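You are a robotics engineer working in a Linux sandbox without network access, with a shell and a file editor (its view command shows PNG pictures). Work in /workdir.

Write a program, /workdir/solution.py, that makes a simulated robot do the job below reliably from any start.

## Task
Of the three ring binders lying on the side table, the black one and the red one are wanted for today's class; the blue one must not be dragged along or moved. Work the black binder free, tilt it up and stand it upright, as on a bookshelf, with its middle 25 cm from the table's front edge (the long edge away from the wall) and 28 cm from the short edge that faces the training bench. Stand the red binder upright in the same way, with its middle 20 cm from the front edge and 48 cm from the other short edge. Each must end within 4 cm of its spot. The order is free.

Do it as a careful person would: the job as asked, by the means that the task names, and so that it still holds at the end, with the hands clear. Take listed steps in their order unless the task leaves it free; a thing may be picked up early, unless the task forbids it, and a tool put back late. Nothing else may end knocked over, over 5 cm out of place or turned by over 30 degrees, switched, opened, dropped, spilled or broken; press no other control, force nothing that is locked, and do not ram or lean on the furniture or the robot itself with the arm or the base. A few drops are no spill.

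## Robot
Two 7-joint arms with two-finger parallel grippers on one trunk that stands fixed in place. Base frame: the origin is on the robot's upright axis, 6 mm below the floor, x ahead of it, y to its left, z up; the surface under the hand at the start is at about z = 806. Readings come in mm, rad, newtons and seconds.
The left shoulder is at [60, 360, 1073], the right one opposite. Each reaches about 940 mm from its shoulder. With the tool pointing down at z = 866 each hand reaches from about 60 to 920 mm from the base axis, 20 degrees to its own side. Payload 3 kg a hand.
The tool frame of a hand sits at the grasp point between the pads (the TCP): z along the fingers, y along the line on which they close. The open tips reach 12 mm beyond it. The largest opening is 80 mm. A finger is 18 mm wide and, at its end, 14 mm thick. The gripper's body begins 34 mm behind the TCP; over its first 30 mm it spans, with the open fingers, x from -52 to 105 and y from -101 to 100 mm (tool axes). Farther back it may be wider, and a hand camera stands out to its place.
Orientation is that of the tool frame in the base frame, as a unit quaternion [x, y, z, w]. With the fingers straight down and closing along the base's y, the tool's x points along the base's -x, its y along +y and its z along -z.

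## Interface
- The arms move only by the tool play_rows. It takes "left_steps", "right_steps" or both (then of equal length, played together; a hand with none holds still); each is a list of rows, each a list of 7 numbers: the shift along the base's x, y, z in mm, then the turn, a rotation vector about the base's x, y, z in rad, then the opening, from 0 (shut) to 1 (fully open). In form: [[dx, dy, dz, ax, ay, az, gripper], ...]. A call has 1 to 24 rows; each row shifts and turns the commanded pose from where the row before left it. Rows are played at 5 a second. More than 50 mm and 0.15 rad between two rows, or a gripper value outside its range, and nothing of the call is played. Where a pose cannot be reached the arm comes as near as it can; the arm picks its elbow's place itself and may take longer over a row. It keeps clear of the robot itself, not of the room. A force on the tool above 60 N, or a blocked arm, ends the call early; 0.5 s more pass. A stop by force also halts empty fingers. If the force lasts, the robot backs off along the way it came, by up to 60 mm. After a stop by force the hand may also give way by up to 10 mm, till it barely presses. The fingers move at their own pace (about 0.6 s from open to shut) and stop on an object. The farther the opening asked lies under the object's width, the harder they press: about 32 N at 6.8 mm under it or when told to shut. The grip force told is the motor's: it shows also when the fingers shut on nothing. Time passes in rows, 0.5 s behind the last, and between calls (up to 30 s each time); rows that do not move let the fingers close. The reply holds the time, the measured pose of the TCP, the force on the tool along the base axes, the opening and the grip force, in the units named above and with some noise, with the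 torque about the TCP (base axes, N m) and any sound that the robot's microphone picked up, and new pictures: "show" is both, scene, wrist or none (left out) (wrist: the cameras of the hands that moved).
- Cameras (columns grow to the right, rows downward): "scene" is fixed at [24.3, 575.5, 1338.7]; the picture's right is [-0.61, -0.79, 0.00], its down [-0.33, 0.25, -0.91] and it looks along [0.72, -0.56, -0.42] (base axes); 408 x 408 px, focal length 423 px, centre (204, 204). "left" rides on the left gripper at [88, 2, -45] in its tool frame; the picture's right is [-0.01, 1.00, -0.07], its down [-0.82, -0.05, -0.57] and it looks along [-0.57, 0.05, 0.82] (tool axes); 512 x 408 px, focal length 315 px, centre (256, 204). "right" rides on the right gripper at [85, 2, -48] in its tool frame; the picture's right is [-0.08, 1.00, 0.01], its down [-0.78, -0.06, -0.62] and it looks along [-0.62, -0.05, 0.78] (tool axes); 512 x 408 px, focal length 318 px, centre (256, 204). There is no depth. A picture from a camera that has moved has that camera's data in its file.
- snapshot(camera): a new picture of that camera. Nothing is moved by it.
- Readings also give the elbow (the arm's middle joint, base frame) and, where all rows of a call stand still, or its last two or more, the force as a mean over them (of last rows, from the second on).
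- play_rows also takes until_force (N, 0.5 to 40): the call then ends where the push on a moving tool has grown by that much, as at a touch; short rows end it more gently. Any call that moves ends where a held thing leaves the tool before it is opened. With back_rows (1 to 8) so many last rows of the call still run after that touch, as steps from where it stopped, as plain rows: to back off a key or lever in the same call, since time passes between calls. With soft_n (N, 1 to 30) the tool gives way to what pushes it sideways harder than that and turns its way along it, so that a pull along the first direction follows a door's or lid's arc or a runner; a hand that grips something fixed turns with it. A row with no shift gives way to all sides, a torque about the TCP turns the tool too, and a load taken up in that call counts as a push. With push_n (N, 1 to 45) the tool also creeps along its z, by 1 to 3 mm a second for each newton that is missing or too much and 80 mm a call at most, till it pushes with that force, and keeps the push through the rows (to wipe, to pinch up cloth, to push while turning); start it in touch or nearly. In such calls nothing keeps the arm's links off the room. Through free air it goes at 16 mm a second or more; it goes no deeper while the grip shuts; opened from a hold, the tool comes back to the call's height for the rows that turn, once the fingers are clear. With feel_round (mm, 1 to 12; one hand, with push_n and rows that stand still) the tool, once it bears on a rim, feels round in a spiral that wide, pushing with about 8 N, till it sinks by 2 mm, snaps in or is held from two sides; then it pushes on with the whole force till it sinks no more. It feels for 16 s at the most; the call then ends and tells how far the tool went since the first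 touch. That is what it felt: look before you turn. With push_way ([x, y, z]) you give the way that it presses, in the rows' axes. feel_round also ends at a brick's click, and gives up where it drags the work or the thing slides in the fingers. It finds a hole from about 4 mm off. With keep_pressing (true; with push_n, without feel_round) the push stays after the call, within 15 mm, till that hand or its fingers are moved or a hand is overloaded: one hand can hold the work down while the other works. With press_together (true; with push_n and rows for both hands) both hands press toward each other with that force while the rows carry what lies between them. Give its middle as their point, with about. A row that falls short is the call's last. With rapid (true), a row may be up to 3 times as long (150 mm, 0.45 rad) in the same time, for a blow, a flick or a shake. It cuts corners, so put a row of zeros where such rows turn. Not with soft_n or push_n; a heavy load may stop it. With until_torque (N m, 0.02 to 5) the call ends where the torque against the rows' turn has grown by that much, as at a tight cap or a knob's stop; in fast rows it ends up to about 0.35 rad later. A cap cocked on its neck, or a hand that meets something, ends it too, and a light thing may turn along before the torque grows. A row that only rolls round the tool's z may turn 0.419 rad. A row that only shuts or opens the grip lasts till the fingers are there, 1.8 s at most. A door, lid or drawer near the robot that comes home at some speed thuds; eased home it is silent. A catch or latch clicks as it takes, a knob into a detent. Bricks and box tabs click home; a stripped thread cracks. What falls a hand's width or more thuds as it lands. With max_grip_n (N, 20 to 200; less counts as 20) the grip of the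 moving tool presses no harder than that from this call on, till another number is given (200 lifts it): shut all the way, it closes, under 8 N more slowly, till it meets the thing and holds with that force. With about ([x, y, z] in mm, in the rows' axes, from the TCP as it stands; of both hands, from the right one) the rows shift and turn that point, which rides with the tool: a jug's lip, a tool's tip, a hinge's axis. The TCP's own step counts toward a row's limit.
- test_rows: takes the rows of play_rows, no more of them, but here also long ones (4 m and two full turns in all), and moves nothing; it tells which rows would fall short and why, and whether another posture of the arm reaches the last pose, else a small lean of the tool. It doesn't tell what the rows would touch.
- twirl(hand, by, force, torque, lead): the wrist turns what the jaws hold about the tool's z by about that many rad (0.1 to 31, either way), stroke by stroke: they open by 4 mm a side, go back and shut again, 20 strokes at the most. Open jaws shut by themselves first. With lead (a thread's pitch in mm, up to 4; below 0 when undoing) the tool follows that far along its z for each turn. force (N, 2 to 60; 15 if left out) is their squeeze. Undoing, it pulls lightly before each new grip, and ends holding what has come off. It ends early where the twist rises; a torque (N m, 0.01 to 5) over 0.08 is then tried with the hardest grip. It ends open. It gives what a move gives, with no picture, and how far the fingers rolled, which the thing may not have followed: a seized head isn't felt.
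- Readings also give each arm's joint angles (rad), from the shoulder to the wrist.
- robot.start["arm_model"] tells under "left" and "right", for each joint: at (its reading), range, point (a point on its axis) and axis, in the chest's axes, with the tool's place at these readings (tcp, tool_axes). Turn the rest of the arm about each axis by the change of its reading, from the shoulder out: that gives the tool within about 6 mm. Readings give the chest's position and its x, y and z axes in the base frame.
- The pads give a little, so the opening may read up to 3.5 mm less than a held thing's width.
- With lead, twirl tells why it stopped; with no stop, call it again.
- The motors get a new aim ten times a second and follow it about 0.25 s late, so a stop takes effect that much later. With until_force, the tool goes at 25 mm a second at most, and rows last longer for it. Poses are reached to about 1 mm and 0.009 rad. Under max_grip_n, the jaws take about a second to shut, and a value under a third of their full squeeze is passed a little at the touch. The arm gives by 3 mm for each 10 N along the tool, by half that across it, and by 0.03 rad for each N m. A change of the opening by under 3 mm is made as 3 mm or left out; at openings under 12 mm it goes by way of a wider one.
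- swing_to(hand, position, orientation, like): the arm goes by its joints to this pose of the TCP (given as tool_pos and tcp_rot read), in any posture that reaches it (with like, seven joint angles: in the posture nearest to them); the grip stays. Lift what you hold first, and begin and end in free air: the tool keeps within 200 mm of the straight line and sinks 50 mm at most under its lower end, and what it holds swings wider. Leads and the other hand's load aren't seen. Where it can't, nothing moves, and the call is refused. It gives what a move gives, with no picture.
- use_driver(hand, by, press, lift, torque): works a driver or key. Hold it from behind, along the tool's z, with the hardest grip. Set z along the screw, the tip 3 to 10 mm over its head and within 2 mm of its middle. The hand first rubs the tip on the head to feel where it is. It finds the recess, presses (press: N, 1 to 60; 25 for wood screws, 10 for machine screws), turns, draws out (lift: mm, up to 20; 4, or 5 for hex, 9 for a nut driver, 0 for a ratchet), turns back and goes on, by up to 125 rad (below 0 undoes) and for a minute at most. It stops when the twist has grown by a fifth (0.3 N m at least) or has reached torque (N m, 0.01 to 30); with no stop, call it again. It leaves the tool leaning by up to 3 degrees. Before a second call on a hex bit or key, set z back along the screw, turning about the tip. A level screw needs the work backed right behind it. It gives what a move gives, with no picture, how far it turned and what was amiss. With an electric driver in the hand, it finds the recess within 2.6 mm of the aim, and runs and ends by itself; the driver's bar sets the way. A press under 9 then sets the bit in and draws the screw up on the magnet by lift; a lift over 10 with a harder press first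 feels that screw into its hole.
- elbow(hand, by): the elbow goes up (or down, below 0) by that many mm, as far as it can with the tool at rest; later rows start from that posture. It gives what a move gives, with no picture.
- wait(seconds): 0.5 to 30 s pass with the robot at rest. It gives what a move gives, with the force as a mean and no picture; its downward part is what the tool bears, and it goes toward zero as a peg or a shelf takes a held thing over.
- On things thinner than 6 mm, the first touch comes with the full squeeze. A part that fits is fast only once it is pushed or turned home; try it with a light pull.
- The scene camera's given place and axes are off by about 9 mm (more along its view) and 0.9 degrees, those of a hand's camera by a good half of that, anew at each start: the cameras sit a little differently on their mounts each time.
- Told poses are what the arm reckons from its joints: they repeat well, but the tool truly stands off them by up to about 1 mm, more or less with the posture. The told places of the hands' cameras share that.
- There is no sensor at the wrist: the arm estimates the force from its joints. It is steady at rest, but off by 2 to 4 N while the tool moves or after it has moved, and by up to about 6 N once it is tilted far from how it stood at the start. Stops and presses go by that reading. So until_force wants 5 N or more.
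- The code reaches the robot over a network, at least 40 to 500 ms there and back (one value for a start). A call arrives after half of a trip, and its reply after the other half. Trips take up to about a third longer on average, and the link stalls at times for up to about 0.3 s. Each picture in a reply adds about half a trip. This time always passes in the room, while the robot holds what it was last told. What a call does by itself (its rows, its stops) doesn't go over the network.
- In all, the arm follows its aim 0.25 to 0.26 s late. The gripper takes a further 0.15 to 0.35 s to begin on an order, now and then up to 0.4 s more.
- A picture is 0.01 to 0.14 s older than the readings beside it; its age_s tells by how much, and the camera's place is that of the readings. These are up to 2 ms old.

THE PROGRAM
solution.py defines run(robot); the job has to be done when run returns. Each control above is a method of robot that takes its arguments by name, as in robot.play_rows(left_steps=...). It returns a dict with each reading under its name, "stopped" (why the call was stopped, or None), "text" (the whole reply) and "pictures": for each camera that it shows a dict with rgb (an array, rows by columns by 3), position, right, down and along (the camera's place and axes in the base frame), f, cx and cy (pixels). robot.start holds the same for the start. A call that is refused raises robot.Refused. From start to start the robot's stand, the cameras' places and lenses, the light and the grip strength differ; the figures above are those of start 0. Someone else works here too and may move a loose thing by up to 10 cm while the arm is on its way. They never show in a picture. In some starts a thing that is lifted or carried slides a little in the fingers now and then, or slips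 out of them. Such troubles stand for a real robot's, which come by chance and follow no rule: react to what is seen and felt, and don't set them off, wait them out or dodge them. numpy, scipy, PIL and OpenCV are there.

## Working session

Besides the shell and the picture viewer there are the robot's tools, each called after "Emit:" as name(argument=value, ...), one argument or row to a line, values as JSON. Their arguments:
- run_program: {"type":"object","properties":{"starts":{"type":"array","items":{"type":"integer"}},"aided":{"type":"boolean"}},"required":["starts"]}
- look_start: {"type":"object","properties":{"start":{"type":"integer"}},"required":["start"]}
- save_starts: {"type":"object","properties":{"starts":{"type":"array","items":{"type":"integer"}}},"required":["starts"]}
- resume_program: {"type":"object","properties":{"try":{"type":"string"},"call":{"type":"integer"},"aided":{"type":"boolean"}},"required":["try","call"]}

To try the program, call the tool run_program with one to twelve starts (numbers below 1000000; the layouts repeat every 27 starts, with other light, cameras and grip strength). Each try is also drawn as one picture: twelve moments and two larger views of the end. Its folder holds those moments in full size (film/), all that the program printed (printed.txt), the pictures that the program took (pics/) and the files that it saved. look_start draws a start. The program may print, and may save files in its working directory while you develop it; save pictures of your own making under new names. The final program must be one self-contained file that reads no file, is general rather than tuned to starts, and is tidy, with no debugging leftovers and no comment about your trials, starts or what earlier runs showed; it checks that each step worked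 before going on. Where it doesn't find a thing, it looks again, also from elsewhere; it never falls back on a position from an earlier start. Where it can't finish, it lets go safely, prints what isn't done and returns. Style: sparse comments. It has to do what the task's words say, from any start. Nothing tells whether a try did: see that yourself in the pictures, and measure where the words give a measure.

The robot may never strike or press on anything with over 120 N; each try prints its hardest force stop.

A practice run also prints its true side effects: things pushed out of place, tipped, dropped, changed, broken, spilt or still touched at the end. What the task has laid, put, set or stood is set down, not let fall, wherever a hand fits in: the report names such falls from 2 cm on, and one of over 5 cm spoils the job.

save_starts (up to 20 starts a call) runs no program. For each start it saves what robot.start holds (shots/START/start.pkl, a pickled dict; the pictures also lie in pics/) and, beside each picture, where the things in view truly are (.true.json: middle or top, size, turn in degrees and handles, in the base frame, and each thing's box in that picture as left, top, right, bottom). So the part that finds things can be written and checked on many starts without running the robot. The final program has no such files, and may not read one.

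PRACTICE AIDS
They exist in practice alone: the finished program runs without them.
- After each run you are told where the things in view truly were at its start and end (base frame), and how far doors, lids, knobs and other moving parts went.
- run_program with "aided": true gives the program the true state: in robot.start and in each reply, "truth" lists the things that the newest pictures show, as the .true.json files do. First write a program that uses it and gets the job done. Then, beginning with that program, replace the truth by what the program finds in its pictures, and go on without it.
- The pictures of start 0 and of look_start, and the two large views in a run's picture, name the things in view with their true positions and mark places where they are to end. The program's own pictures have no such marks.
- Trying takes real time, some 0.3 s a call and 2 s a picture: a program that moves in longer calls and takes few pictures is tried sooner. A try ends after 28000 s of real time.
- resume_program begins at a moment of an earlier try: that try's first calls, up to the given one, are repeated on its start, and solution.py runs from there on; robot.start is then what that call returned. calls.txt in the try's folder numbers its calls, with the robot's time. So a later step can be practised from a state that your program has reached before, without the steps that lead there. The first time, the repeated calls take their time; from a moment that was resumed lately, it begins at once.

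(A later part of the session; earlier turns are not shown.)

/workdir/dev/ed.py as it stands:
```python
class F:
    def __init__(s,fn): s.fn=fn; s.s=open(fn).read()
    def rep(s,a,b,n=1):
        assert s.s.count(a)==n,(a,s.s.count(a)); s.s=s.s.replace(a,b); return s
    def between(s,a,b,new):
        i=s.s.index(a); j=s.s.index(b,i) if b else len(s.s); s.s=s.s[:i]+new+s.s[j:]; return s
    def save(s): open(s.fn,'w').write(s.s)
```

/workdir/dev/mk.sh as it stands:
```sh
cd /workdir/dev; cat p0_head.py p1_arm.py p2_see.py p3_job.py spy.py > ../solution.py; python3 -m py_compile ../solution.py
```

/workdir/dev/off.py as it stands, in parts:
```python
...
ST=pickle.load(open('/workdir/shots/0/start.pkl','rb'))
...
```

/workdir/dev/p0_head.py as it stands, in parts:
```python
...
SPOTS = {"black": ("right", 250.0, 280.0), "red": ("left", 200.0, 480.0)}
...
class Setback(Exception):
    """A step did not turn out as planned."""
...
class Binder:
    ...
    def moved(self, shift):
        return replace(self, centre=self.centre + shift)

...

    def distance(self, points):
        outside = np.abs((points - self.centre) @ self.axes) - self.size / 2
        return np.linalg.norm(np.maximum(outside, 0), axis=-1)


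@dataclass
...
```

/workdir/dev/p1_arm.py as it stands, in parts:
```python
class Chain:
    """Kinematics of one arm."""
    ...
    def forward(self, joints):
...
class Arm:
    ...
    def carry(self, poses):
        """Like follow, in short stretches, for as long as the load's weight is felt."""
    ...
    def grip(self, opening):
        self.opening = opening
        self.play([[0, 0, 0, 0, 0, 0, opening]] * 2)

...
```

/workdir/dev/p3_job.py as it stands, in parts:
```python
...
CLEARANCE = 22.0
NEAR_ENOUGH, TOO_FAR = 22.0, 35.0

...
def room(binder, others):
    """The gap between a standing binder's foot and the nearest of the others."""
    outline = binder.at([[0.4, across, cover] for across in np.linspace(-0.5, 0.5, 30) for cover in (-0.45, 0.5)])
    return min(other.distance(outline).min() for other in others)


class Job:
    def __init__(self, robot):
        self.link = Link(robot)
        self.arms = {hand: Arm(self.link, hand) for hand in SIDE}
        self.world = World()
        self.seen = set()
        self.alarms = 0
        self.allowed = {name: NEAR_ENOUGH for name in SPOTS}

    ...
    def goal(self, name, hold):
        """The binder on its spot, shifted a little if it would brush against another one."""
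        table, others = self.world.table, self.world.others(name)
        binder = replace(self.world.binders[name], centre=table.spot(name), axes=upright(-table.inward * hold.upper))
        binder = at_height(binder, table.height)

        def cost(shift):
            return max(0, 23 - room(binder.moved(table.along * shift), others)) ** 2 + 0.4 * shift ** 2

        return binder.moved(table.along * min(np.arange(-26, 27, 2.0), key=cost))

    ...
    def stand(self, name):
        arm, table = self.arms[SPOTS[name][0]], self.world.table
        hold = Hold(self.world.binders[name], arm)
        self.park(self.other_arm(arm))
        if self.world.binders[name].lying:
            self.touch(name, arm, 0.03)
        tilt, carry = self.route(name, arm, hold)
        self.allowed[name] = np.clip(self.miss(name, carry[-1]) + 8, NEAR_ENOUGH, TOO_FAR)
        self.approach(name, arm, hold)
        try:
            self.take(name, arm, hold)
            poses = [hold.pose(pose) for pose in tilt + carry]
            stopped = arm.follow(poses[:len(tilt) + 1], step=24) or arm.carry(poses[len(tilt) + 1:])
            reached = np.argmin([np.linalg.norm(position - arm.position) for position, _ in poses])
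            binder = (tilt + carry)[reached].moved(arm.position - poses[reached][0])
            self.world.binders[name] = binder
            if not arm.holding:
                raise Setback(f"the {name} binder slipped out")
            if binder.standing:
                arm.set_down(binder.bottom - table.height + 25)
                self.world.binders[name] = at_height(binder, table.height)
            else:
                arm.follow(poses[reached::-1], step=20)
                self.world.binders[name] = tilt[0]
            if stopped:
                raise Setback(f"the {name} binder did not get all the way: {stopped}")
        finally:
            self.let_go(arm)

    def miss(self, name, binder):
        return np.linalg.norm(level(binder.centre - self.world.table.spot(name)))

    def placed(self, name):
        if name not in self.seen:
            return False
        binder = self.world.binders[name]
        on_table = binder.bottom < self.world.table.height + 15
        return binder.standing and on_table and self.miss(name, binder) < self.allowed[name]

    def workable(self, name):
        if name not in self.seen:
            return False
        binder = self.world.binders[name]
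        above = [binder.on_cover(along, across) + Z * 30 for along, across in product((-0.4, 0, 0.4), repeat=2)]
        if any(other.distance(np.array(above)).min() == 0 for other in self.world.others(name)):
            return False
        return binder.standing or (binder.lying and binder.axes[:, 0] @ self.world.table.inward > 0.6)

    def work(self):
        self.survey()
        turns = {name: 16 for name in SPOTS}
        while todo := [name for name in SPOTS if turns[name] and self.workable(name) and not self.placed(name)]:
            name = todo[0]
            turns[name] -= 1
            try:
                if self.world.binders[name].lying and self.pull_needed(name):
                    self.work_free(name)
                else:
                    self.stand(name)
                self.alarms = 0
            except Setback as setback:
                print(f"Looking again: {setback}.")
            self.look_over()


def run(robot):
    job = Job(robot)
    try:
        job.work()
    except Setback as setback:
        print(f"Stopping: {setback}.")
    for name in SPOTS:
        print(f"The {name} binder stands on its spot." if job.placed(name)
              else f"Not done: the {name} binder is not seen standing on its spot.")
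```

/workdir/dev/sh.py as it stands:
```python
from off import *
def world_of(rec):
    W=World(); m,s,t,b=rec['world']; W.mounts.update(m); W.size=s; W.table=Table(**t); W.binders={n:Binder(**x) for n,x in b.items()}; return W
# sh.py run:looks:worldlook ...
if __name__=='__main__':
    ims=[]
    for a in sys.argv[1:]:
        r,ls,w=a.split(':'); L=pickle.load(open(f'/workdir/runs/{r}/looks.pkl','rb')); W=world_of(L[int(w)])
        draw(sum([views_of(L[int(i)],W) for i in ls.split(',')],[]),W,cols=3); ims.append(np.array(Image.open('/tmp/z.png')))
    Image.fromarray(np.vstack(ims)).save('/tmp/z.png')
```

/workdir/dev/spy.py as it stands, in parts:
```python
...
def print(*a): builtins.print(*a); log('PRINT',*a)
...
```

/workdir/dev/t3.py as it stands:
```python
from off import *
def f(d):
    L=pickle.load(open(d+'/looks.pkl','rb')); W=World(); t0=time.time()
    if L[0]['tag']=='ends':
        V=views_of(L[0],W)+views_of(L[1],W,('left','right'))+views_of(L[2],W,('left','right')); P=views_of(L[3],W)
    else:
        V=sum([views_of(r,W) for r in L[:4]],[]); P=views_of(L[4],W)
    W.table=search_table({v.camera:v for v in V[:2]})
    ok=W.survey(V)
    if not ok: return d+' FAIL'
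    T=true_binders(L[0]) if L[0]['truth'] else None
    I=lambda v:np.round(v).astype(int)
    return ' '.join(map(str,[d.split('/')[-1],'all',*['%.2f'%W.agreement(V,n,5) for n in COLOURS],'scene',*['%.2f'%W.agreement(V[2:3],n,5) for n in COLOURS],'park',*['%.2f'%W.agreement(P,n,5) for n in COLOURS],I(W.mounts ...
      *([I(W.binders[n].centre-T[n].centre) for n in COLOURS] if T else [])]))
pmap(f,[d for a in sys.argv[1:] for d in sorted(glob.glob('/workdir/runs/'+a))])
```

```bash
cd /workdir/runs && grep -E ' stand(/carry|/set_down.*|/let_go/grip|/let_go)? \[|take/grip|PRINT|SEE (track|locate) (red|black)' 019_start145/log.txt | sed 's/ q \[.*\]//' | cut -c1-130 | tail -52
```

```text
   114.2 r stand/carry [794.1, -376.7, 1196.3] f [-0.3, -0.1, -26.2] w 68.2 25.1 
   116.1 r stand/carry [801.9, -424.5, 1181.4] f [1.0, -0.8, -25.7] w 68.2 25.0 
   118.8 r stand/carry [801.7, -423.4, 1126.9] f [-1.0, 0.2, -27.8] w 68.2 25.2 
   121.9 r stand/set_down/feel [801.7, -422.5, 1110.4] f [-1.1, -0.5, -23.1] w 68.2 24.7 stopped in row 10 (right hand): the force
   123.0 r stand/set_down [801.8, -422.4, 1110.4] f [-0.3, -0.9, -18.5] w 68.2 25.1 
   124.1 r stand/set_down [801.8, -422.3, 1110.4] f [1.6, -1.5, -11.2] w 68.2 24.8 
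   125.2 r stand/set_down [801.8, -422.2, 1110.4] f [1.9, -1.7, -6.1] w 68.2 25.2 
   126.3 r stand/set_down [801.8, -422.2, 1110.4] f [1.6, -2.0, -2.0] w 68.2 24.8 
   127.4 r stand/set_down [801.7, -422.3, 1110.4] f [1.5, -2.2, 2.0] w 68.2 25.1 
   128.6 r stand/set_down [801.7, -422.4, 1110.4] f [1.1, -2.3, 6.1] w 67.9 25.0 
   131.2 r stand/let_go/grip [801.9, -423.2, 1115.0] f [1.7, -2.3, -1.4] w 80.1 0.1 
   134.4 r stand/let_go [783.6, -421.0, 1156.7] f [-0.4, 0.6, 0.4] w 80.1 0.0 
SEE track black True 0.26 -> 0.81 [ 795.  -443.8  960.9] [-64.5  72.2  64.5] []
SEE track red True 0.86 -> 0.87 [694.3  82.5 828.4] [ 2.  -0.1 -5.3] []
SEE locate black True 0.76 -> 0.77 [ 795.5 -442.1  961.8] [-63.9  72.3  64.1] ['72,72,60,51', '76,75,57']
SEE locate black True 0.71 -> 0.74 [ 795.8 -442.   961.6] [-64.   72.4  64.1] ['67,67,67,48', '74,73,73']
   160.7 r stand/take/grip [795.5, -440.2, 1102.9] f [1.8, 1.5, 1.3] w 67.5 24.6 
SEE locate black True 0.73 -> 0.73 [ 795.4 -442.6  962.1] [-64.2  72.3  64.2] ['68,68,66,54', '72,72,72']
   164.3 r stand [794.6, -442.3, 1121.8] f [-0.6, -0.3, -23.8] w 67.5 25.4 
   167.0 r stand/carry [798.5, -433.0, 1127.5] f [1.0, -0.9, -28.2] w 67.5 25.1 
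   168.9 r stand/carry [801.2, -426.7, 1124.4] f [1.4, 0.6, -27.6] w 67.5 25.0 
   170.7 r stand/carry [802.0, -422.8, 1124.8] f [0.6, 0.4, -27.1] w 67.5 24.8 
   174.1 r stand/set_down/feel [801.6, -423.0, 1102.9] f [-0.7, -0.2, -21.1] w 67.5 25.0 stopped in row 12 (right hand): the force
   175.2 r stand/set_down [800.9, -422.9, 1103.0] f [0.5, -0.3, -19.0] w 67.5 24.9 
   176.3 r stand/set_down [800.5, -422.9, 1102.9] f [-0.6, -1.7, -9.8] w 67.5 24.8 
   177.4 r stand/set_down [800.5, -422.8, 1103.0] f [-2.6, 1.1, -3.8] w 67.5 25.4 
   178.4 r stand/set_down [799.8, -422.7, 1102.9] f [-1.5, -1.8, 4.0] w 67.5 25.0 
   182.3 r stand/let_go/grip [799.7, -423.2, 1099.0] f [0.0, 0.9, -0.2] w 80.1 0.1 
   184.5 r stand/let_go [783.3, -421.7, 1155.1] f [0.3, 0.6, 0.9] w 80.1 0.0 
SEE track black True 0.77 -> 0.77 [ 799.1 -427.3  961. ] [-65.2  71.8  65.2] []
SEE track red True 0.87 -> 0.87 [694.2  82.7 828.5] [ 2.  -0.1 -5.3] []
   219.2 l stand/take/grip [552.2, 96.5, 828.6] f [4.6, -3.3, -8.3] w 67.2 25.2 
   226.9 l stand [745.9, 102.5, 1125.0] f [1.5, 0.1, -24.3] w 68.2 24.7 
   228.9 l stand/carry [760.1, 153.2, 1123.3] f [1.9, -1.1, -25.9] w 68.2 25.1 
   231.0 l stand/carry [775.4, 200.8, 1124.9] f [0.9, -1.7, -25.4] w 68.2 25.0 
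   233.7 l stand/carry [791.3, 249.1, 1125.8] f [-0.1, 0.2, -25.7] w 68.2 25.1 
   236.3 l stand/carry [808.6, 294.2, 1126.6] f [1.0, -0.5, -24.6] w 68.2 24.5 
   238.4 l stand/carry [822.6, 333.1, 1124.2] f [-0.4, -0.6, -24.9] w 68.2 24.8 
   239.6 l stand/carry [823.0, 333.0, 1124.1] f [-0.7, 0.6, -25.2] w 68.2 25.5 
   242.8 l stand/set_down/feel [822.8, 332.9, 1106.9] f [1.8, 0.9, -21.3] w 68.2 24.4 stopped in row 11 (left hand): the force on 
   244.1 l stand/set_down [821.9, 333.1, 1107.2] f [0.3, 0.7, -17.3] w 68.2 25.1 
   245.2 l stand/set_down [821.8, 332.4, 1107.0] f [1.8, 0.3, -9.9] w 68.2 25.0 
   246.3 l stand/set_down [821.5, 332.6, 1107.0] f [4.9, -0.3, -3.8] w 68.2 25.6 
   247.5 l stand/set_down [821.5, 332.5, 1107.0] f [3.0, -0.2, 1.9] w 68.2 25.1 
   248.6 l stand/set_down [821.4, 332.3, 1106.9] f [2.7, -0.7, 5.4] w 68.2 24.9 
   251.7 l stand/let_go/grip [823.7, 331.3, 1111.6] f [2.7, -2.4, -0.4] w 80.1 0.1 
   254.8 l stand/let_go [799.0, 334.4, 1158.0] f [0.4, 0.2, -0.9] w 80.1 0.0 
SEE track black True 0.78 -> 0.79 [ 799.  -427.4  960.8] [-65.2  71.8  65.2] []
SEE track red False 0.12 -> 0.12 [822.7 330.3 960.3] [-65.3  71.7  65.3] []
SEE locate red True 0.12 -> 0.67 [822.2 313.8 960.8] [-64.9  72.2  64.7] ['65,65,65,29', '66,66,66']
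PRINT The black binder stands on its spot.
PRINT The red binder stands on its spot.
```

```bash
cd /workdir/runs && for s in 117 120; do grep -E 'r stand(/carry|/set_down.*|/let_go/grip|/let_go)? \[|r stand/take/grip|PRINT|SEE (track|locate) (black)' 020_start$s/log.txt | sed 's/ q \[.*\]//' | cut -c1-150 | grep -B9 -A4 "PRINT.*black binder [sd][li]"; echo; done
```

```text
   84.3 r stand/carry [710.2, -124.4, 1209.5] f [-0.9, 0.1, -10.1] w 74.0 37.7 
   85.8 r stand/carry [718.2, -180.1, 1208.7] f [0.1, 1.5, -9.3] w 74.0 36.9 
   87.5 r stand/carry [726.1, -237.1, 1208.6] f [-1.6, 0.8, -9.6] w 74.0 37.4 
   89.1 r stand/carry [735.5, -292.8, 1208.6] f [-1.8, 1.6, -10.4] w 74.0 37.1 
   90.8 r stand/carry [746.1, -349.1, 1210.2] f [-0.8, 0.8, -9.5] w 74.0 36.8 
   92.3 r stand/carry [754.4, -406.4, 1208.5] f [-2.2, 1.0, -10.0] w 74.0 37.0 
   94.3 r stand/carry [757.7, -428.9, 1162.0] f [-0.2, 0.3, 1.4] w 0.0 28.4 stopped in row 5 (right hand): the held thing left the tool; the commanded
   96.3 r stand/let_go/grip [757.8, -428.9, 1162.1] f [-0.9, 0.3, 0.6] w 80.0 0.1 
   98.2 r stand/let_go [738.9, -427.0, 1228.9] f [-1.0, 0.5, 0.4] w 80.0 0.1 
PRINT Looking again: the black binder slipped out.
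SEE track black False 0.21 -> 0.21 [ 757.4 -431.8 1021.6] [-64.7  72.1  64.7] []
SEE locate black True 0.21 -> 0.80 [ 738.  -444.   965.6] [-62.9  73.2  62.9] ['80,56,54,48', '80,59,54']
SEE locate black True 0.69 -> 0.68 [ 737.1 -436.3  965.3] [-59.5  74.8  59.7] ['69,68,53,52', '68,68,49']
SEE locate black True 0.71 -> 0.69 [ 737.1 -436.6  965.3] [-59.5  74.8  59.6] ['69,69,52,50', '69,69,50']

   119.9 r stand/set_down [814.4, -319.5, 1149.9] f [-0.9, -2.2, 0.3] w 0.0 19.2 
   121.0 r stand/set_down [814.6, -319.1, 1146.4] f [-0.9, -2.1, 0.7] w 0.0 18.9 
   122.1 r stand/set_down [814.1, -319.2, 1143.3] f [-1.3, -2.3, 0.6] w 0.0 18.6 
   123.1 r stand/set_down [814.1, -319.1, 1140.5] f [-1.2, -1.8, 0.1] w 0.0 18.8 
   124.2 r stand/set_down [814.3, -319.1, 1138.0] f [-0.9, -1.4, -0.2] w 0.0 18.6 
   125.3 r stand/set_down [814.2, -319.6, 1134.8] f [-1.2, -0.8, -0.3] w 0.0 18.7 
   126.4 r stand/set_down [814.0, -319.8, 1134.5] f [-1.2, -1.3, 3.7] w 0.0 18.8 
   128.5 r stand/let_go/grip [813.5, -319.3, 1136.6] f [-3.6, -1.3, 7.2] w 79.4 0.1 
   130.8 r stand/let_go [796.0, -319.2, 1199.2] f [-1.5, -1.8, -0.8] w 79.4 0.1 
PRINT Looking again: the black binder did not get all the way: stopped in row 5 (right hand): the held thing left the tool; the commanded pose is now 
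SEE track black False 0.05 -> 0.05 [ 814.4 -322.4  962.2] [-70.7  68.4  70.7] []
SEE locate black True 0.05 -> 0.79 [ 747.4 -342.2  962.5] [-66.9  70.4  67.3] ['81,80,64,45', '79,79,77']
   154.2 r stand/take/grip [747.3, -339.8, 1099.5] f [-1.9, -1.5, 0.0] w 72.4 25.5 
   156.4 r stand [747.5, -340.6, 1121.4] f [-1.2, -1.1, -6.3] w 72.4 25.2 
```

```bash
cd /workdir/dev && python3 - <<'E'
from ed import F
F('p0_head.py').rep("""    def distance(self, points):
        outside = np.abs((points - self.centre) @ self.axes) - self.size / 2
        return np.linalg.norm(np.maximum(outside, 0), axis=-1)
""","""    def distance(self, points):
        \"\"\"Negative inside.\"\"\"
        outside = np.abs((points - self.centre) @ self.axes) - self.size / 2
        return np.linalg.norm(np.maximum(outside, 0), axis=-1) + np.minimum(outside.max(-1), 0)
""").save()
F('p3_job.py').rep("""            return max(0, 23 - room(binder.moved(table.along * shift), others)) ** 2 + 0.4 * shift ** 2
""","""            gap = room(binder.moved(table.along * shift), others)
            return max(0, 21 - gap) ** 2 + 20 * max(0, 8 - gap) ** 2 + shift ** 4 / 1000
""").rep("np.arange(-26, 27, 2.0)","range(-34, 35)").rep("other.distance(np.array(above)).min() == 0","other.distance(np.array(above)).min() < 0").rep("""            if not arm.holding:
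                raise Setback(f"the {name} binder slipped out")
""","""            if stopped:
                arm.grip(0.0)
            if not arm.holding:
                raise Setback(f"the {name} binder slipped out")
""").rep("""        self.allowed[name] = np.clip(self.miss(name, carry[-1]) + 8, NEAR_ENOUGH, TOO_FAR)
        self.approach""","""        self.approach""").rep("""                raise Setback(f"the {name} binder did not get all the way: {stopped}")
""","""                raise Setback(f"the {name} binder did not get all the way: {stopped}")
            self.allowed[name] = np.clip(self.miss(name, carry[-1]) + 8, NEAR_ENOUGH, TOO_FAR)
""").rep("self.allowed = {name: NEAR_ENOUGH for name in SPOTS}","""# How far off its spot each binder may be left; nothing counts before a hand has set it down.
        self.allowed = dict.fromkeys(SPOTS, 0.0)""").rep("""    def placed(self, name):
""","""    def placed(self, name, within):
""").rep("self.miss(name, binder) < self.allowed[name]","self.miss(name, binder) < within").rep("""        while todo := [name for name in SPOTS if turns[name] and self.workable(name) and not self.placed(name)]:
""","""        while todo := [name for name in SPOTS
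                       if turns[name] and self.workable(name) and not self.placed(name, self.allowed[name])]:
""").rep("job.placed(name)","job.placed(name, TOO_FAR)").rep("22.0, 35.0","22.0, 36.0").save()
E
sh mk.sh
```

```text
(no output)
```

Emit:
run_program(
  starts=[150,151,152,153,154,155,156,157,158,159,160,161],
)

```text
start 150: the program ran to its end; ended at 157 s after 87 calls; force stops 0; side effects: none; picture: runs/021_start150/film.png
truly, at the start (base frame, mm): ring binder middle [646.0, -8.0, 919.0], turned 93.0 degrees; side table top top [916.0, 179.0, 810.0], turned -177.0 degrees; ring binder middle [637.0, 178.0, 843.0], turned 93.0 degrees; ring binder middle [651.0, -113.0, 843.0], turned 93.0 degrees
truly, at the end (base frame, mm): ring binder middle [813.0, -307.0, 969.0], turned -88.0 degrees; side table top top [916.0, 179.0, 810.0], turned -177.0 degrees; ring binder middle [730.0, 436.0, 969.0], turned -87.0 degrees; ring binder middle [650.0, -113.0, 843.0], turned 93.0 degrees
The black binder stands on its spot.
The red binder stands on its spot.

start 151: the program ran to its end; ended at 176 s after 89 calls; force stops 0; side effects: none; picture: runs/021_start151/film.png
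truly, at the start (base frame, mm): ring binder middle [667.0, 80.0, 904.0], turned 86.0 degrees; ring binder middle [676.0, 130.0, 832.0], turned 86.0 degrees; ring binder middle [697.0, -161.0, 832.0], turned 86.0 degrees
truly, at the end (base frame, mm): ring binder middle [793.0, -362.0, 961.0], turned -94.0 degrees; side table top top [951.0, 111.0, 800.0], turned 176.0 degrees; ring binder middle [790.0, 387.0, 961.0], turned -93.0 degrees; ring binder middle [697.0, -161.0, 832.0], turned 86.0 degrees
The black binder stands on its spot.
The red binder stands on its spot.

start 152: the program ran to its end; ended at 178 s after 88 calls; force stops 0; side effects: none; picture: runs/021_start152/film.png
truly, at the start (base frame, mm): ring binder middle [658.0, -38.0, 907.0], turned 84.0 degrees; side table top top [951.0, 32.0, 793.0], turned 174.0 degrees; ring binder middle [679.0, 69.0, 827.0], turned 84.0 degrees; ring binder middle [684.0, -231.0, 827.0], turned 84.0 degrees
truly, at the end (base frame, mm): ring binder middle [779.0, -439.0, 958.0], turned -96.0 degrees; side table top top [951.0, 32.0, 793.0], turned 174.0 degrees; ring binder middle [801.0, 311.0, 958.0], turned -98.0 degrees; ring binder middle [684.0, -231.0, 827.0], turned 84.0 degrees
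The black binder stands on its spot.
The red binder stands on its spot.

start 153: the program ran to its end; ended at 162 s after 90 calls; force stops 0; side effects: none; picture: runs/021_start153/film.png
truly, at the start (base frame, mm): ring binder middle [673.0, 2.0, 903.0], turned 83.0 degrees; side table top top [958.0, 19.0, 791.0], turned 174.0 degrees; ring binder middle [683.0, 53.0, 825.0], turned 84.0 degrees; ring binder middle [683.0, -222.0, 825.0], turned 84.0 degrees
truly, at the end (base frame, mm): ring binder middle [777.0, -442.0, 953.0], turned -97.0 degrees; side table top top [958.0, 19.0, 791.0], turned 174.0 degrees; ring binder middle [809.0, 299.0, 953.0], turned -97.0 degrees; ring binder middle [683.0, -222.0, 825.0], turned 84.0 degrees
The black binder stands on its spot.
The red binder stands on its spot.

start 154: the program ran to its end; ended at 162 s after 91 calls; force stops 0; side effects: none; picture: runs/021_start154/film.png
truly, at the start (base frame, mm): ring binder middle [629.0, -17.0, 909.0], turned 92.0 degrees; side table top top [901.0, 168.0, 800.0], turned -178.0 degrees; ring binder middle [622.0, 165.0, 833.0], turned 92.0 degrees; ring binder middle [634.0, -122.0, 833.0], turned 92.0 degrees
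truly, at the end (base frame, mm): ring binder middle [800.0, -318.0, 959.0], turned -88.0 degrees; side table top top [901.0, 168.0, 800.0], turned -178.0 degrees; ring binder middle [718.0, 421.0, 959.0], turned -88.0 degrees; ring binder middle [633.0, -122.0, 833.0], turned 92.0 degrees
The black binder stands on its spot.
The red binder stands on its spot.

start 155: the program ran to its end; ended at 205 s after 112 calls; force stops 0; side effects: none; picture: runs/021_start155/film.png
truly, at the start (base frame, mm): ring binder middle [678.0, 113.0, 909.0], turned 91.0 degrees; ring binder middle [640.0, 163.0, 836.0], turned 91.0 degrees; ring binder middle [646.0, -127.0, 836.0], turned 91.0 degrees
truly, at the end (base frame, mm): ring binder middle [802.0, -324.0, 963.0], turned -89.0 degrees; side table top top [920.0, 158.0, 804.0], turned -179.0 degrees; ring binder middle [739.0, 421.0, 963.0], turned -89.0 degrees; ring binder middle [646.0, -127.0, 836.0], turned 91.0 degrees
Looking again: the red binder did not get all the way: its weight has gone from the hand.
The black binder stands on its spot.
The red binder stands on its spot.

start 156: the program ran to its end; ended at 183 s after 93 calls; force stops 0; side effects: none; picture: runs/021_start156/film.png
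truly, at the start (base frame, mm): ring binder middle [619.0, -132.0, 915.0], turned 84.0 degrees; side table top top [915.0, 15.0, 806.0], turned 174.0 degrees; ring binder middle [639.0, 53.0, 839.0], turned 84.0 degrees; ring binder middle [609.0, -235.0, 839.0], turned 84.0 degrees
truly, at the end (base frame, mm): ring binder middle [745.0, -457.0, 965.0], turned -96.0 degrees; side table top top [915.0, 15.0, 806.0], turned 174.0 degrees; ring binder middle [769.0, 292.0, 965.0], turned -97.0 degrees; ring binder middle [609.0, -235.0, 839.0], turned 84.0 degrees
The black binder stands on its spot.
The red binder stands on its spot.

start 157: the program ran to its end; ended at 438 s after 220 calls; force stops 0; side effects: none; picture: runs/021_start157/film.png
truly, at the start (base frame, mm): ring binder middle [674.0, 78.0, 909.0], turned 86.0 degrees; ring binder middle [652.0, 131.0, 833.0], turned 86.0 degrees; ring binder middle [666.0, -168.0, 833.0], turned 86.0 degrees
truly, at the end (base frame, mm): ring binder middle [564.0, -62.0, 908.0], turned 109.0 degrees; side table top top [926.0, 102.0, 801.0], turned 176.0 degrees; ring binder middle [652.0, 131.0, 833.0], turned 86.0 degrees; ring binder middle [665.0, -168.0, 833.0], turned 86.0 degrees
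Looking again: the black binder has moved.
Looking again: the right hand fell short (out of reach).
Looking again: the right hand fell short (out of reach).
Looking again: the right hand fell short (out of reach).
Looking again: the right hand fell short (out of reach).
Looking again: the right hand fell short (out of reach).
Looking again: the right hand fell short (out of reach).
Looking again: the right hand fell short (out of reach).
Looking again: the right hand fell short (out of reach).
Looking again: the right hand fell short (out of reach).
Looking again: the right hand fell short (out of reach).
Looking again: the right hand fell short (out of reach).
Looking again: the right hand fell short (out of reach).
Not done: the black binder is not seen standing on its spot.
Not done: the red binder is not seen standing on its spot.

start 158: the program ran to its end; ended at 169 s after 89 calls; force stops 0; side effects: none; picture: runs/021_start158/film.png
truly, at the start (base frame, mm): ring binder middle [668.0, -3.0, 909.0], turned 93.0 degrees; side table top top [939.0, 184.0, 799.0], turned -178.0 degrees; ring binder middle [659.0, 183.0, 832.0], turned 92.0 degrees; ring binder middle [672.0, -108.0, 832.0], turned 92.0 degrees
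truly, at the end (base frame, mm): ring binder middle [834.0, -308.0, 958.0], turned -89.0 degrees; side table top top [939.0, 184.0, 799.0], turned -178.0 degrees; ring binder middle [753.0, 435.0, 958.0], turned -88.0 degrees; ring binder middle [672.0, -107.0, 832.0], turned 92.0 degrees
The black binder stands on its spot.
The red binder stands on its spot.

start 159: the program ran to its end; ended at 165 s after 89 calls; force stops 0; side effects: none; picture: runs/021_start159/film.png
truly, at the start (base frame, mm): ring binder middle [656.0, 18.0, 919.0], turned 87.0 degrees; side table top top [946.0, 98.0, 806.0], turned 176.0 degrees; ring binder middle [672.0, 125.0, 840.0], turned 86.0 degrees; ring binder middle [689.0, -175.0, 840.0], turned 86.0 degrees
truly, at the end (base frame, mm): ring binder middle [786.0, -380.0, 971.0], turned -94.0 degrees; side table top top [946.0, 98.0, 806.0], turned 176.0 degrees; ring binder middle [787.0, 377.0, 971.0], turned -94.0 degrees; ring binder middle [689.0, -175.0, 840.0], turned 87.0 degrees
The black binder stands on its spot.
The red binder stands on its spot.

start 160: the program ran to its end; ended at 368 s after 175 calls; force stops 0; side effects: none; picture: runs/021_start160/film.png
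truly, at the start (base frame, mm): ring binder middle [668.0, 10.0, 906.0], turned 93.0 degrees; side table top top [936.0, 200.0, 797.0], turned -177.0 degrees; ring binder middle [656.0, 196.0, 830.0], turned 93.0 degrees; ring binder middle [673.0, -95.0, 830.0], turned 93.0 degrees
truly, at the end (base frame, mm): ring binder middle [837.0, -287.0, 956.0], turned -86.0 degrees; side table top top [936.0, 200.0, 797.0], turned -177.0 degrees; ring binder middle [742.0, 446.0, 956.0], turned -88.0 degrees; ring binder middle [673.0, -95.0, 830.0], turned 93.0 degrees
Looking again: the black binder slipped out.
Looking again: the black binder did not get all the way: its weight has gone from the hand.
Looking again: the black binder did not get all the way: its weight has gone from the hand.
Looking again: the black binder did not get all the way: its weight has gone from the hand.
The black binder stands on its spot.
The red binder stands on its spot.

start 161: the program ran to its end; ended at 253 s after 152 calls; force stops 0; side effects: none; picture: runs/021_start161/film.png
truly, at the start (base frame, mm): ring binder middle [659.0, -66.0, 902.0], turned 85.0 degrees; side table top top [951.0, 87.0, 793.0], turned 175.0 degrees; ring binder middle [674.0, 118.0, 825.0], turned 85.0 degrees; ring binder middle [651.0, -169.0, 825.0], turned 85.0 degrees
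truly, at the end (base frame, mm): ring binder middle [788.0, -383.0, 952.0], turned -95.0 degrees; side table top top [951.0, 87.0, 793.0], turned 175.0 degrees; ring binder middle [793.0, 364.0, 951.0], turned -95.0 degrees; ring binder middle [651.0, -169.0, 825.0], turned 85.0 degrees
Looking again: the red binder did not get all the way: its weight has gone from the hand.
Looking again: the red binder did not get all the way: its weight has gone from the hand.
Looking again: the red binder did not get all the way: its weight has gone from the hand.
The black binder stands on its spot.
The red binder stands on its spot.
```

```bash
cd /workdir/runs && grep -vE "^LOOK|survey|SEE.*(red|blue)|look_over" 021_start157/log.txt | cut -c1-200 | head -62
```

```text
SEE locate black True 0.00 -> 0.94 [675.1  75.5 901.3] [ 1.7 -0.3 -4.3] ['94,94,37,33', '95,95,27']
   29.9 r work_free/park/swing [450.6, -363.6, 1300.5] f [0.5, -0.4, 2.0] w 80.1 0.0 q [ 0.02 -0.51 -0.1   2.01  0.17  1.61 -0.67] 
   34.0 l work_free/swing [818.8, 63.2, 1074.8] f [-0.1, -0.1, -0.2] w 80.1 0.0 q [ 0.26  0.72  0.22  1.12 -0.36  0.98 -2.66] 
   35.6 l work_free/go [858.8, 63.1, 981.2] f [0.0, -0.5, -0.5] w 80.1 0.0 q [ 0.28  0.98  0.2   0.91 -0.38  0.93 -2.69] 
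SEE locate black True 0.68 -> 0.74 [670.4  71.6 913. ] [ 1.7 -0.1 -4.3] ['84,82,79,54', '73,73,60']
SEE has_moved black False 0.68 -> 0.68 [672.8  77.6 908.5] [ 2.  -0.  -4.1] ['84,82,79,54', '73,73,60']
   39.7 l work_free/feel [858.5, 63.1, 945.0] f [0.4, 0.5, -1.0] w 80.1 0.1 q [ 0.27  1.01  0.19  0.94 -0.39  0.86 -2.67] 
   43.9 l work_free/feel [771.1, 70.4, 946.6] f [2.3, -1.0, 0.6] w 80.1 0.1 q [ 0.28  0.66  0.14  1.55 -0.41  0.61 -2.55] 
   45.5 l work_free [770.5, 70.8, 990.0] f [-0.9, -1.2, -0.2] w 80.1 0.0 q [ 0.27  0.6   0.16  1.53 -0.39  0.69 -2.57] 
SEE track black False 0.29 -> 0.29 [672.8  77.6 908.5] [ 2.  -0.  -4.1] []
SEE locate black True 0.29 -> 0.74 [594.6  78.3 913.5] [ 2.   1.8 -3.7] ['84,77,69,46', '70,66,48']
   70.9 r stand/touch/touch [605.7, 76.7, 984.5] f [-1.1, -0.6, 0.4] w 0.0 22.5 q [ 0.38  0.58  0.38  1.51 -0.23  1.1   0.8 ] 
   73.5 r touch/touch/feel [605.5, 76.6, 960.2] f [-0.1, 0.5, 2.1] w 0.0 21.9 q [ 0.38  0.6   0.37  1.53 -0.24  1.06  0.81] stopped in row 10 (right hand): the force on the tool changed by as much as 
TOUCH black -2.0 size [329.6 298.6  74.1]
   75.7 r stand/approach [515.2, 75.8, 1180.5] f [0.8, 0.3, -0.6] w 80.1 0.1 q [ 0.39  0.24  0.44  1.5  -0.1   1.42  0.83] 
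   77.8 r stand/approach/swing [399.7, 87.3, 1097.3] f [0.2, -1.1, 4.5] w 80.1 0.0 q [ 0.63  0.04  0.57  2.11 -1.1   1.27  0.36] 
SEE locate black True 0.57 -> 0.69 [592.2  89.9 930.8] [ 1.  -1.1 -4.1] ['83,83,70,50', '64,64,51']
SEE has_moved black False 0.57 -> 0.57 [594.5  78.4 911.5] [ 2.   1.8 -3.7] ['83,83,70,50', '64,64,51']
   81.1 r stand/approach [384.8, 95.7, 927.0] f [-0.1, 0.0, 7.1] w 80.1 0.1 q [ 0.76  0.49  0.56  2.13 -1.54  1.56  0.95] 
SEE locate black True 0.58 -> 0.64 [593.7  91.1 924.8] [ 5.5 -1.5 -3.2] ['78,77,66,46', '60,59,49']
SEE has_moved black False 0.58 -> 0.58 [594.5  78.4 911.5] [ 2.   1.8 -3.7] ['78,77,66,46', '60,59,49']
   87.3 r stand/take [451.3, 86.9, 918.4] f [-3.2, -1.1, 2.6] w 80.1 0.0 q [ 0.81  0.62  0.42  2.04 -1.74  1.7   1.05] 
   89.2 r stand/take/grip [451.2, 86.9, 918.1] f [-1.9, -1.3, 5.1] w 70.6 28.8 q [ 0.81  0.62  0.42  2.04 -1.74  1.7   1.05] 
SEE locate black True 0.34 -> 0.62 [612.8  88.5 934.8] [ 1.  -0.2 -4.1] ['77,68,65,45', '60,46,45']
SEE has_moved black True 0.34 -> 0.34 [594.5  78.4 911.5] [ 2.   1.8 -3.7] ['77,68,65,45', '60,46,45']
   91.8 r stand/let_go/grip [451.4, 86.9, 918.1] f [-1.6, -1.4, 2.7] w 80.1 0.1 q [ 0.81  0.62  0.42  2.04 -1.74  1.7   1.05] 
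   93.7 r stand/let_go [385.4, 109.2, 922.2] f [0.2, -1.7, 2.7] w 80.1 0.0 q [ 0.9   0.63  0.47  2.04 -1.64  1.79  1.06] 
PRINT Looking again: the black binder has moved.
SEE track black False 0.06 -> 0.06 [594.5  78.4 911.5] [ 2.   1.8 -3.7] []
SEE locate black True 0.06 -> 0.75 [603.1 -46.3 908.8] [ 4.3 -0.3 37.8] ['86,71,58,36', '73,73,40']
   106.7 l work_free/swing [711.0, 65.9, 1079.5] f [-1.7, -1.2, -2.4] w 80.1 0.1 q [ 0.45  0.52  0.04  1.32 -0.24  1.28 -1.94] 
   109.0 l work_free/go [750.7, 63.8, 984.6] f [-1.8, 0.0, -0.5] w 80.1 0.1 q [ 0.43  0.72  0.04  1.25 -0.26  1.16 -1.93] 
SEE locate black True 0.70 -> 0.73 [604.  -44.6 907.2] [ 4.6 -0.6 37.9] ['86,86,84,49', '73,72,72']
SEE has_moved black False 0.70 -> 0.70 [603.1 -46.3 908.8] [ 4.3 -0.3 37.8] ['86,86,84,49', '73,72,72']
   113.0 l work_free/feel [751.0, 63.7, 949.7] f [-0.1, 1.0, -0.6] w 80.1 0.1 q [ 0.43  0.75  0.04  1.28 -0.27  1.09 -1.91] 
   115.6 l work_free/feel [702.2, 66.5, 950.1] f [3.2, -1.4, -0.8] w 80.1 0.0 q [ 0.44  0.59  0.04  1.55 -0.29  0.99 -1.85] 
   117.2 l work_free [702.0, 67.5, 993.9] f [0.0, 0.9, -0.8] w 80.1 0.1 q [ 0.43  0.55  0.06  1.5  -0.27  1.09 -1.88] 
SEE track black False 0.16 -> 0.16 [603.1 -46.3 908.8] [ 4.3 -0.3 37.8] []
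SEE locate black True 0.16 -> 0.76 [574.5 -57.4 907.4] [ 4.2 -0.3 40.9] ['87,87,87,61', '75,75,74']
   127.8 l work_free/swing [676.0, 61.0, 1078.0] f [-0.7, -0.9, -1.2] w 80.1 0.1 q [ 0.46  0.42  0.06  1.48 -0.25  1.25 -1.84] 
   129.3 l work_free/go [716.2, 63.2, 984.3] f [-1.6, -0.4, 0.6] w 80.1 0.1 q [ 0.43  0.61  0.05  1.43 -0.27  1.1  -1.84] 
SEE has_moved black False 0.77 -> 0.77 [574.5 -57.4 907.4] [ 4.2 -0.3 40.9] []
   132.6 l work_free/feel [716.4, 63.2, 949.4] f [0.4, -0.8, -0.8] w 80.1 0.0 q [ 0.43  0.64  0.05  1.46 -0.28  1.03 -1.82] 
   134.3 l work_free/feel [686.8, 65.1, 949.2] f [1.4, 1.8, -2.3] w 79.9 0.0 q [ 0.44  0.56  0.06  1.61 -0.29  0.98 -1.78] 
   135.9 l work_free [686.3, 65.0, 994.3] f [1.0, 0.7, -3.1] w 80.1 0.0 q [ 0.43  0.51  0.07  1.56 -0.28  1.08 -1.81] 
SEE track black False 0.41 -> 0.41 [574.5 -57.4 907.4] [ 4.2 -0.3 40.9] []
SEE locate black True 0.41 -> 0.75 [563.9 -61.9 907.2] [ 4.2 -0.3 42.5] ['87,87,85,58', '74,74,74']
   148.4 r stand/touch/touch [571.5, -57.5, 979.7] f [-2.8, -0.3, 1.1] w 0.0 22.3 q [ 0.17  0.25  0.39  2.01 -0.13  0.9   0.62] 
   150.8 r touch/touch/feel [572.1, -57.3, 959.9] f [1.5, -1.0, 1.1] w 0.0 22.0 q [ 0.17  0.28  0.38  2.02 -0.14  0.86  0.63] stopped in row 9 (right hand): the force on the tool changed by as much as
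TOUCH black 3.4 size [329.6 298.6  74.1]
   152.9 r stand/approach [481.0, -57.0, 1180.0] f [0.5, -0.6, -0.1] w 80.1 0.1 q [ 0.18 -0.15  0.41  1.95  0.06  1.33  0.58] 
   156.8 r stand/approach/swing [417.6, -207.7, 1083.1] f [-0.3, -0.2, 6.2] w 80.1 0.0 q [ 0.81 -0.78 -0.7   2.83 -2.29  0.09  0.14] 
SEE locate black True 0.62 -> 0.71 [564.4 -56.9 917.1] [ 7.2  0.  42.7] ['83,82,59,50', '69,58,41']
SEE has_moved black False 0.62 -> 0.62 [564.  -62.1 910.6] [ 4.2 -0.3 42.5] ['83,82,59,50', '69,58,41']
   159.3 r stand/approach [406.1, -210.5, 1007.1] f [-0.1, 0.1, 5.5] w 80.1 0.0 q [ 1.12 -0.94 -1.13  2.97 -2.81  0.42  0.38] 
      ! right hand out of reach, approached as far as the arm can: row 4 (row 4: the arm would meet the robot's body; short by 16.0 mm and 0.017 rad)
PRINT Looking again: the right hand fell short (out of reach).
SEE track black False 0.73 -> 0.73 [564.  -62.1 910.6] [ 4.2 -0.3 42.5] []
SEE locate black True 0.73 -> 0.75 [564.  -62.  907.4] [ 4.2 -0.3 42.5] ['87,87,85,60', '75,74,74']
   172.9 r stand/touch/touch [571.5, -57.8, 980.6] f [-1.6, -0.7, 2.8] w 0.0 21.3 q [ 0.17  0.26  0.39  2.   -0.12  0.91  0.61] 
   175.5 r touch/touch/feel [572.2, -57.6, 959.8] f [-1.8, -0.1, 1.1] w 0.0 20.5 q [ 0.17  0.29  0.38  2.01 -0.13  0.87  0.62] stopped in row 10 (right hand): the force on the tool changed by as much 
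TOUCH black 3.1 size [329.6 298.6  74.1]
```

View /workdir/runs/021_start157/film.png

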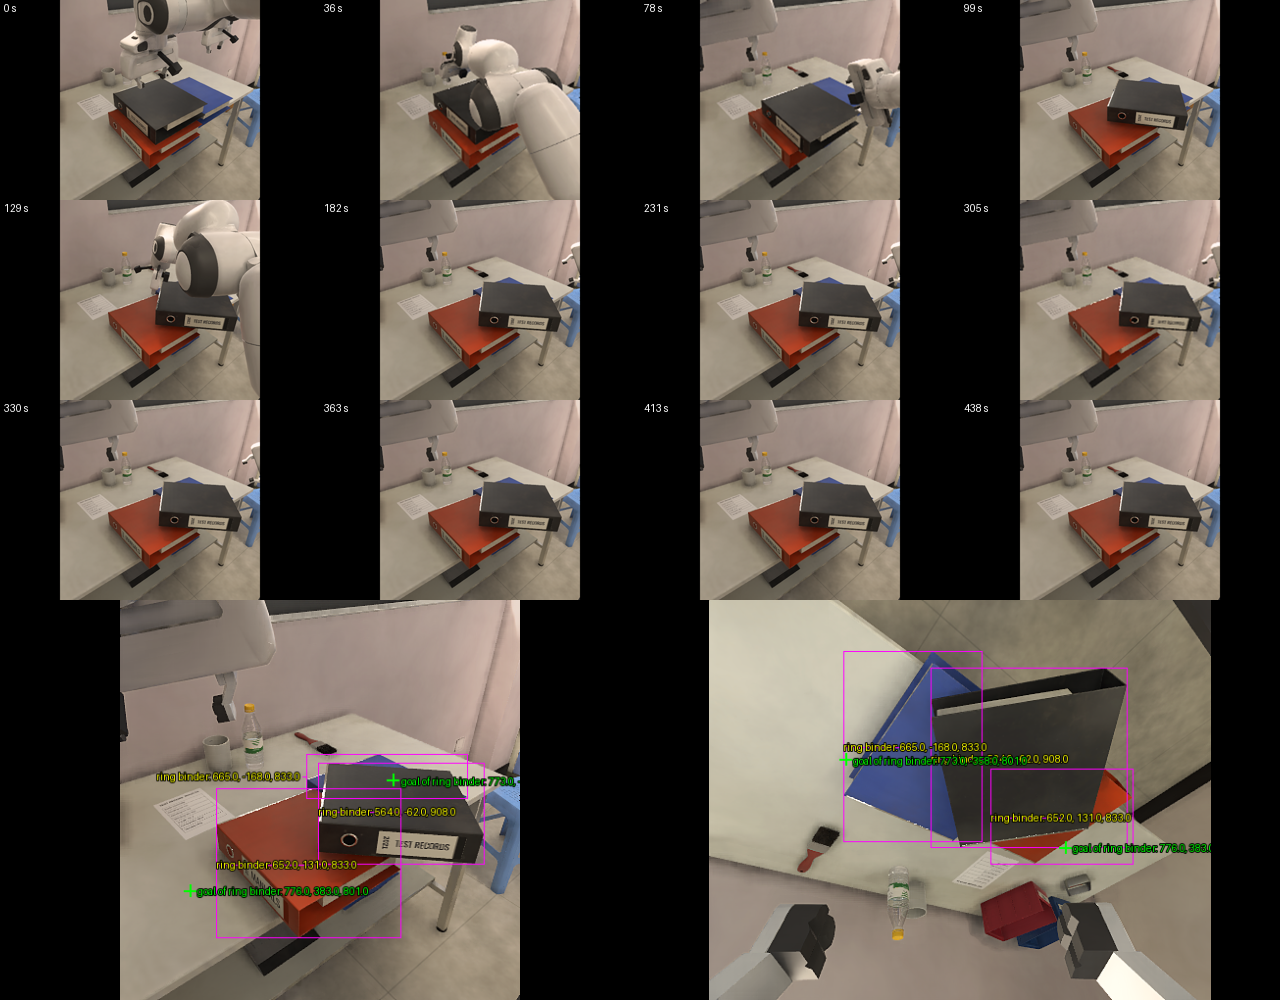

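```bash
cd /workdir/runs && grep -A4 -m1 "PRINT" 021_start157/log.txt | cut -c1-250; cd ../dev; python3 sh.py 021_start157:5,6:7 021_start157:9:9
```

```text
PRINT Looking again: the black binder has moved.
   95.9 r look_over/park [385.2, 109.8, 1120.2] f [-0.8, 0.0, 1.0] w 80.1 0.1 q [ 0.81  0.21  0.56  2.09 -1.54  1.71  0.73] 
   98.9 r look_over/park/swing [450.9, -363.8, 1300.4] f [-0.4, -1.3, 0.4] w 80.1 0.0 q [ 0.02 -0.51 -0.1   2.01  0.16  1.61 -0.67] 
LOOK 11 look_over ('scene',) 98.9 []
LOOK 12 look_over/look_from ('left', 'right') 98.9 []
```

View /tmp/z.png

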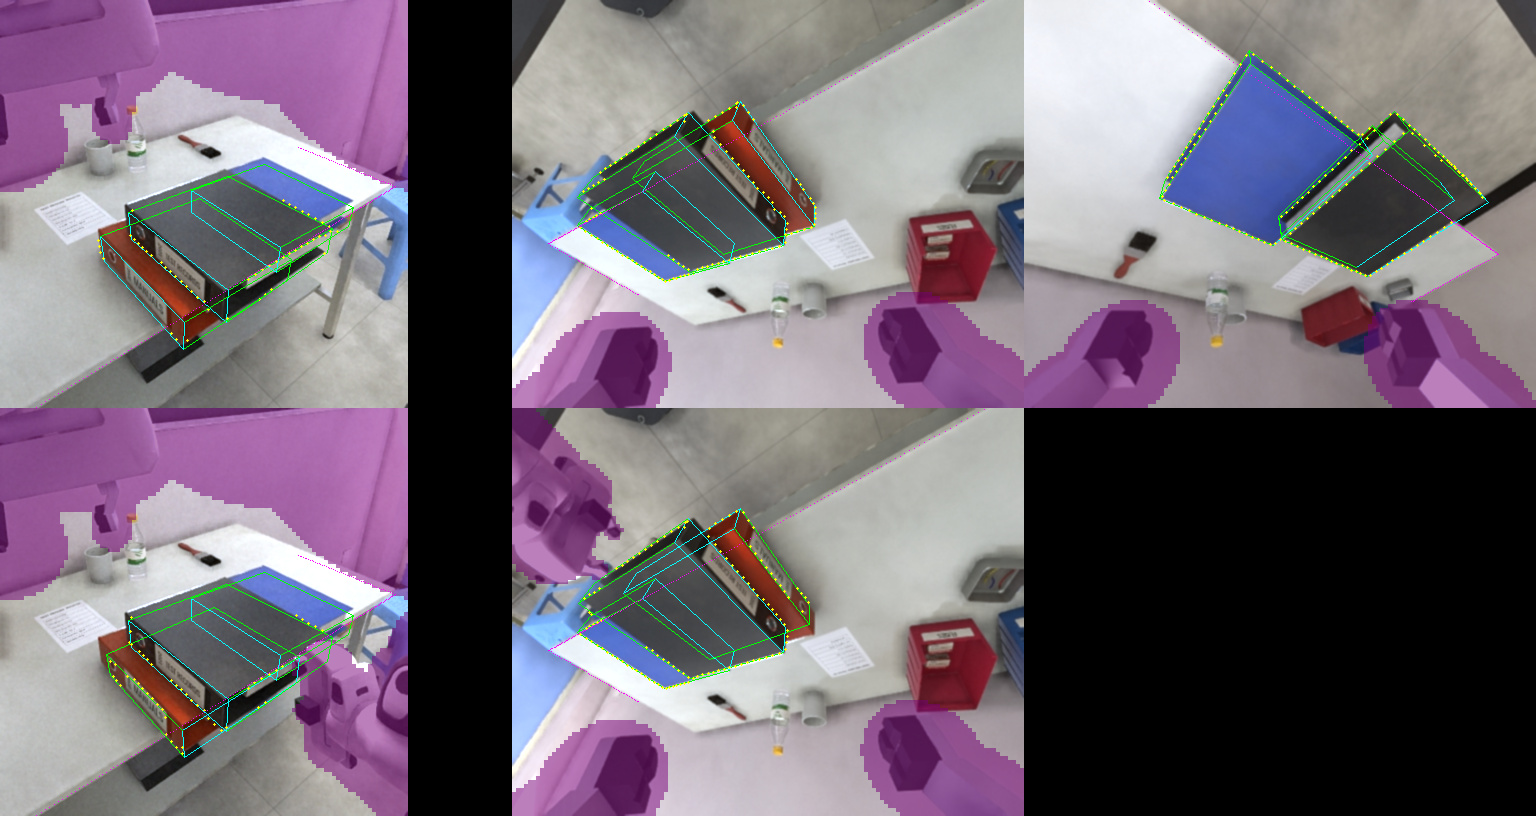

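```bash
cd /workdir/dev && cat > t5.py <<'E'
from off import *
c=Chain(ST,'right'); a=np.array([0.81,0.21,0.56,2.09,-1.54,1.71,0.73]); b=np.array([0.02,-0.51,-0.1,2.01,0.16,1.61,-0.67])
for k in np.linspace(0,1,6):
    p,R,P,_=c.forward(a+(b-a)*k); print(p.round(),P[3].round(),P[5].round())
E
python3 t5.py; grep -nE " (8[7-9]|9[0-9])\.[0-9] s" ../runs/021_start157/calls.txt; python3 t3.py 021_start157
cp ../solution.py /tmp/sol_keep.py
cat > ../solution.py <<'E'
import numpy as np
def run(robot):
    def t(tag):
        r=robot.snapshot(camera="scene"); print(tag,r['t'],r['right_tool_pos'],[(x['centre'],x.get('yaw')) for x in r['truth'] if 'binder' in x['name']][:1])
    t('start')
    robot.play_rows(right_steps=[[0,0,0,0,0,0,1]]*2); t('open')
    robot.play_rows(right_steps=[[-66/7,22/7,.6,0,0,0,1]]*7); t('back')
    for k in range(2):
        robot.play_rows(right_steps=[[0,0,25,0,0,0,1]]*4); t('up')
E
```

```text
[ 388.  107. 1119.] [ 121. -233. 1368.] [ 174.  111. 1185.]
[ 466.  -32. 1143.] [ 115. -275. 1383.] [ 286.   52. 1248.]
[ 490. -155. 1164.] [  96. -313. 1394.] [ 369.  -41. 1316.]
[ 484. -246. 1190.] [  65. -344. 1399.] [ 410. -158. 1383.]
[ 469. -311. 1232.] [  24. -364. 1398.] [ 405. -283. 1446.]
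[ 450. -364. 1298.] [ -22. -370. 1389.] [ 354. -401. 1497.]
42:42 87.3 s play_rows
43:43 89.2 s play_rows
44:44 89.2 s snapshot
45:45 89.3 s snapshot
46:46 91.8 s play_rows
47:47 93.7 s play_rows
48:48 95.9 s play_rows
49:49 98.9 s swing_to
50:50 99.0 s snapshot
51:51 99.1 s snapshot
52:52 99.2 s snapshot
021_start157 all 0.96 0.80 0.99 scene 0.00 0.00 0.00 park 0.68 0.43 0.79 [0 0 0] [0 0 0]
```

Emit:
resume_program(
  try="021_start157",
  call=45,
  aided=true,
)

```text
start 157: the program crashed; ended at 89 s after 1 calls; force stops 0; side effects: binder is still touched; picture: runs/022_start157/film.png
truly, at the start (base frame, mm): ring binder middle [674.0, 78.0, 909.0], turned 86.0 degrees; ring binder middle [652.0, 131.0, 833.0], turned 86.0 degrees; ring binder middle [666.0, -168.0, 833.0], turned 86.0 degrees
truly, at the end (base frame, mm): ring binder middle [619.0, 82.0, 912.0], turned 114.0 degrees; ring binder middle [652.0, 131.0, 833.0], turned 86.0 degrees; ring binder middle [666.0, -168.0, 833.0], turned 86.0 degrees
Traceback (most recent call last):
  File "solution.py", line 5, in run
    t('start')
    ~^^^^^^^^^
  File "solution.py", line 4, in t
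    r=robot.snapshot(camera="scene"); print(tag,r['t'],r['right_tool_pos'],[(x['centre'],x.get('yaw')) for x in r['truth'] if 'binder' in x['name']][:1])
                                                ~^^^^^
KeyError: 't'
```

```bash
cd /workdir/dev && cp /tmp/sol_keep.py ../solution.py && python3 sh.py 021_start157:1,4:4 021_start157:10,11:10 && python3 -c "
from PIL import Image
i=Image.open('/tmp/z.png'); i.resize((i.width*3//4,i.height*3//4)).save('/tmp/z.png')"
```

```text
(no output)
```

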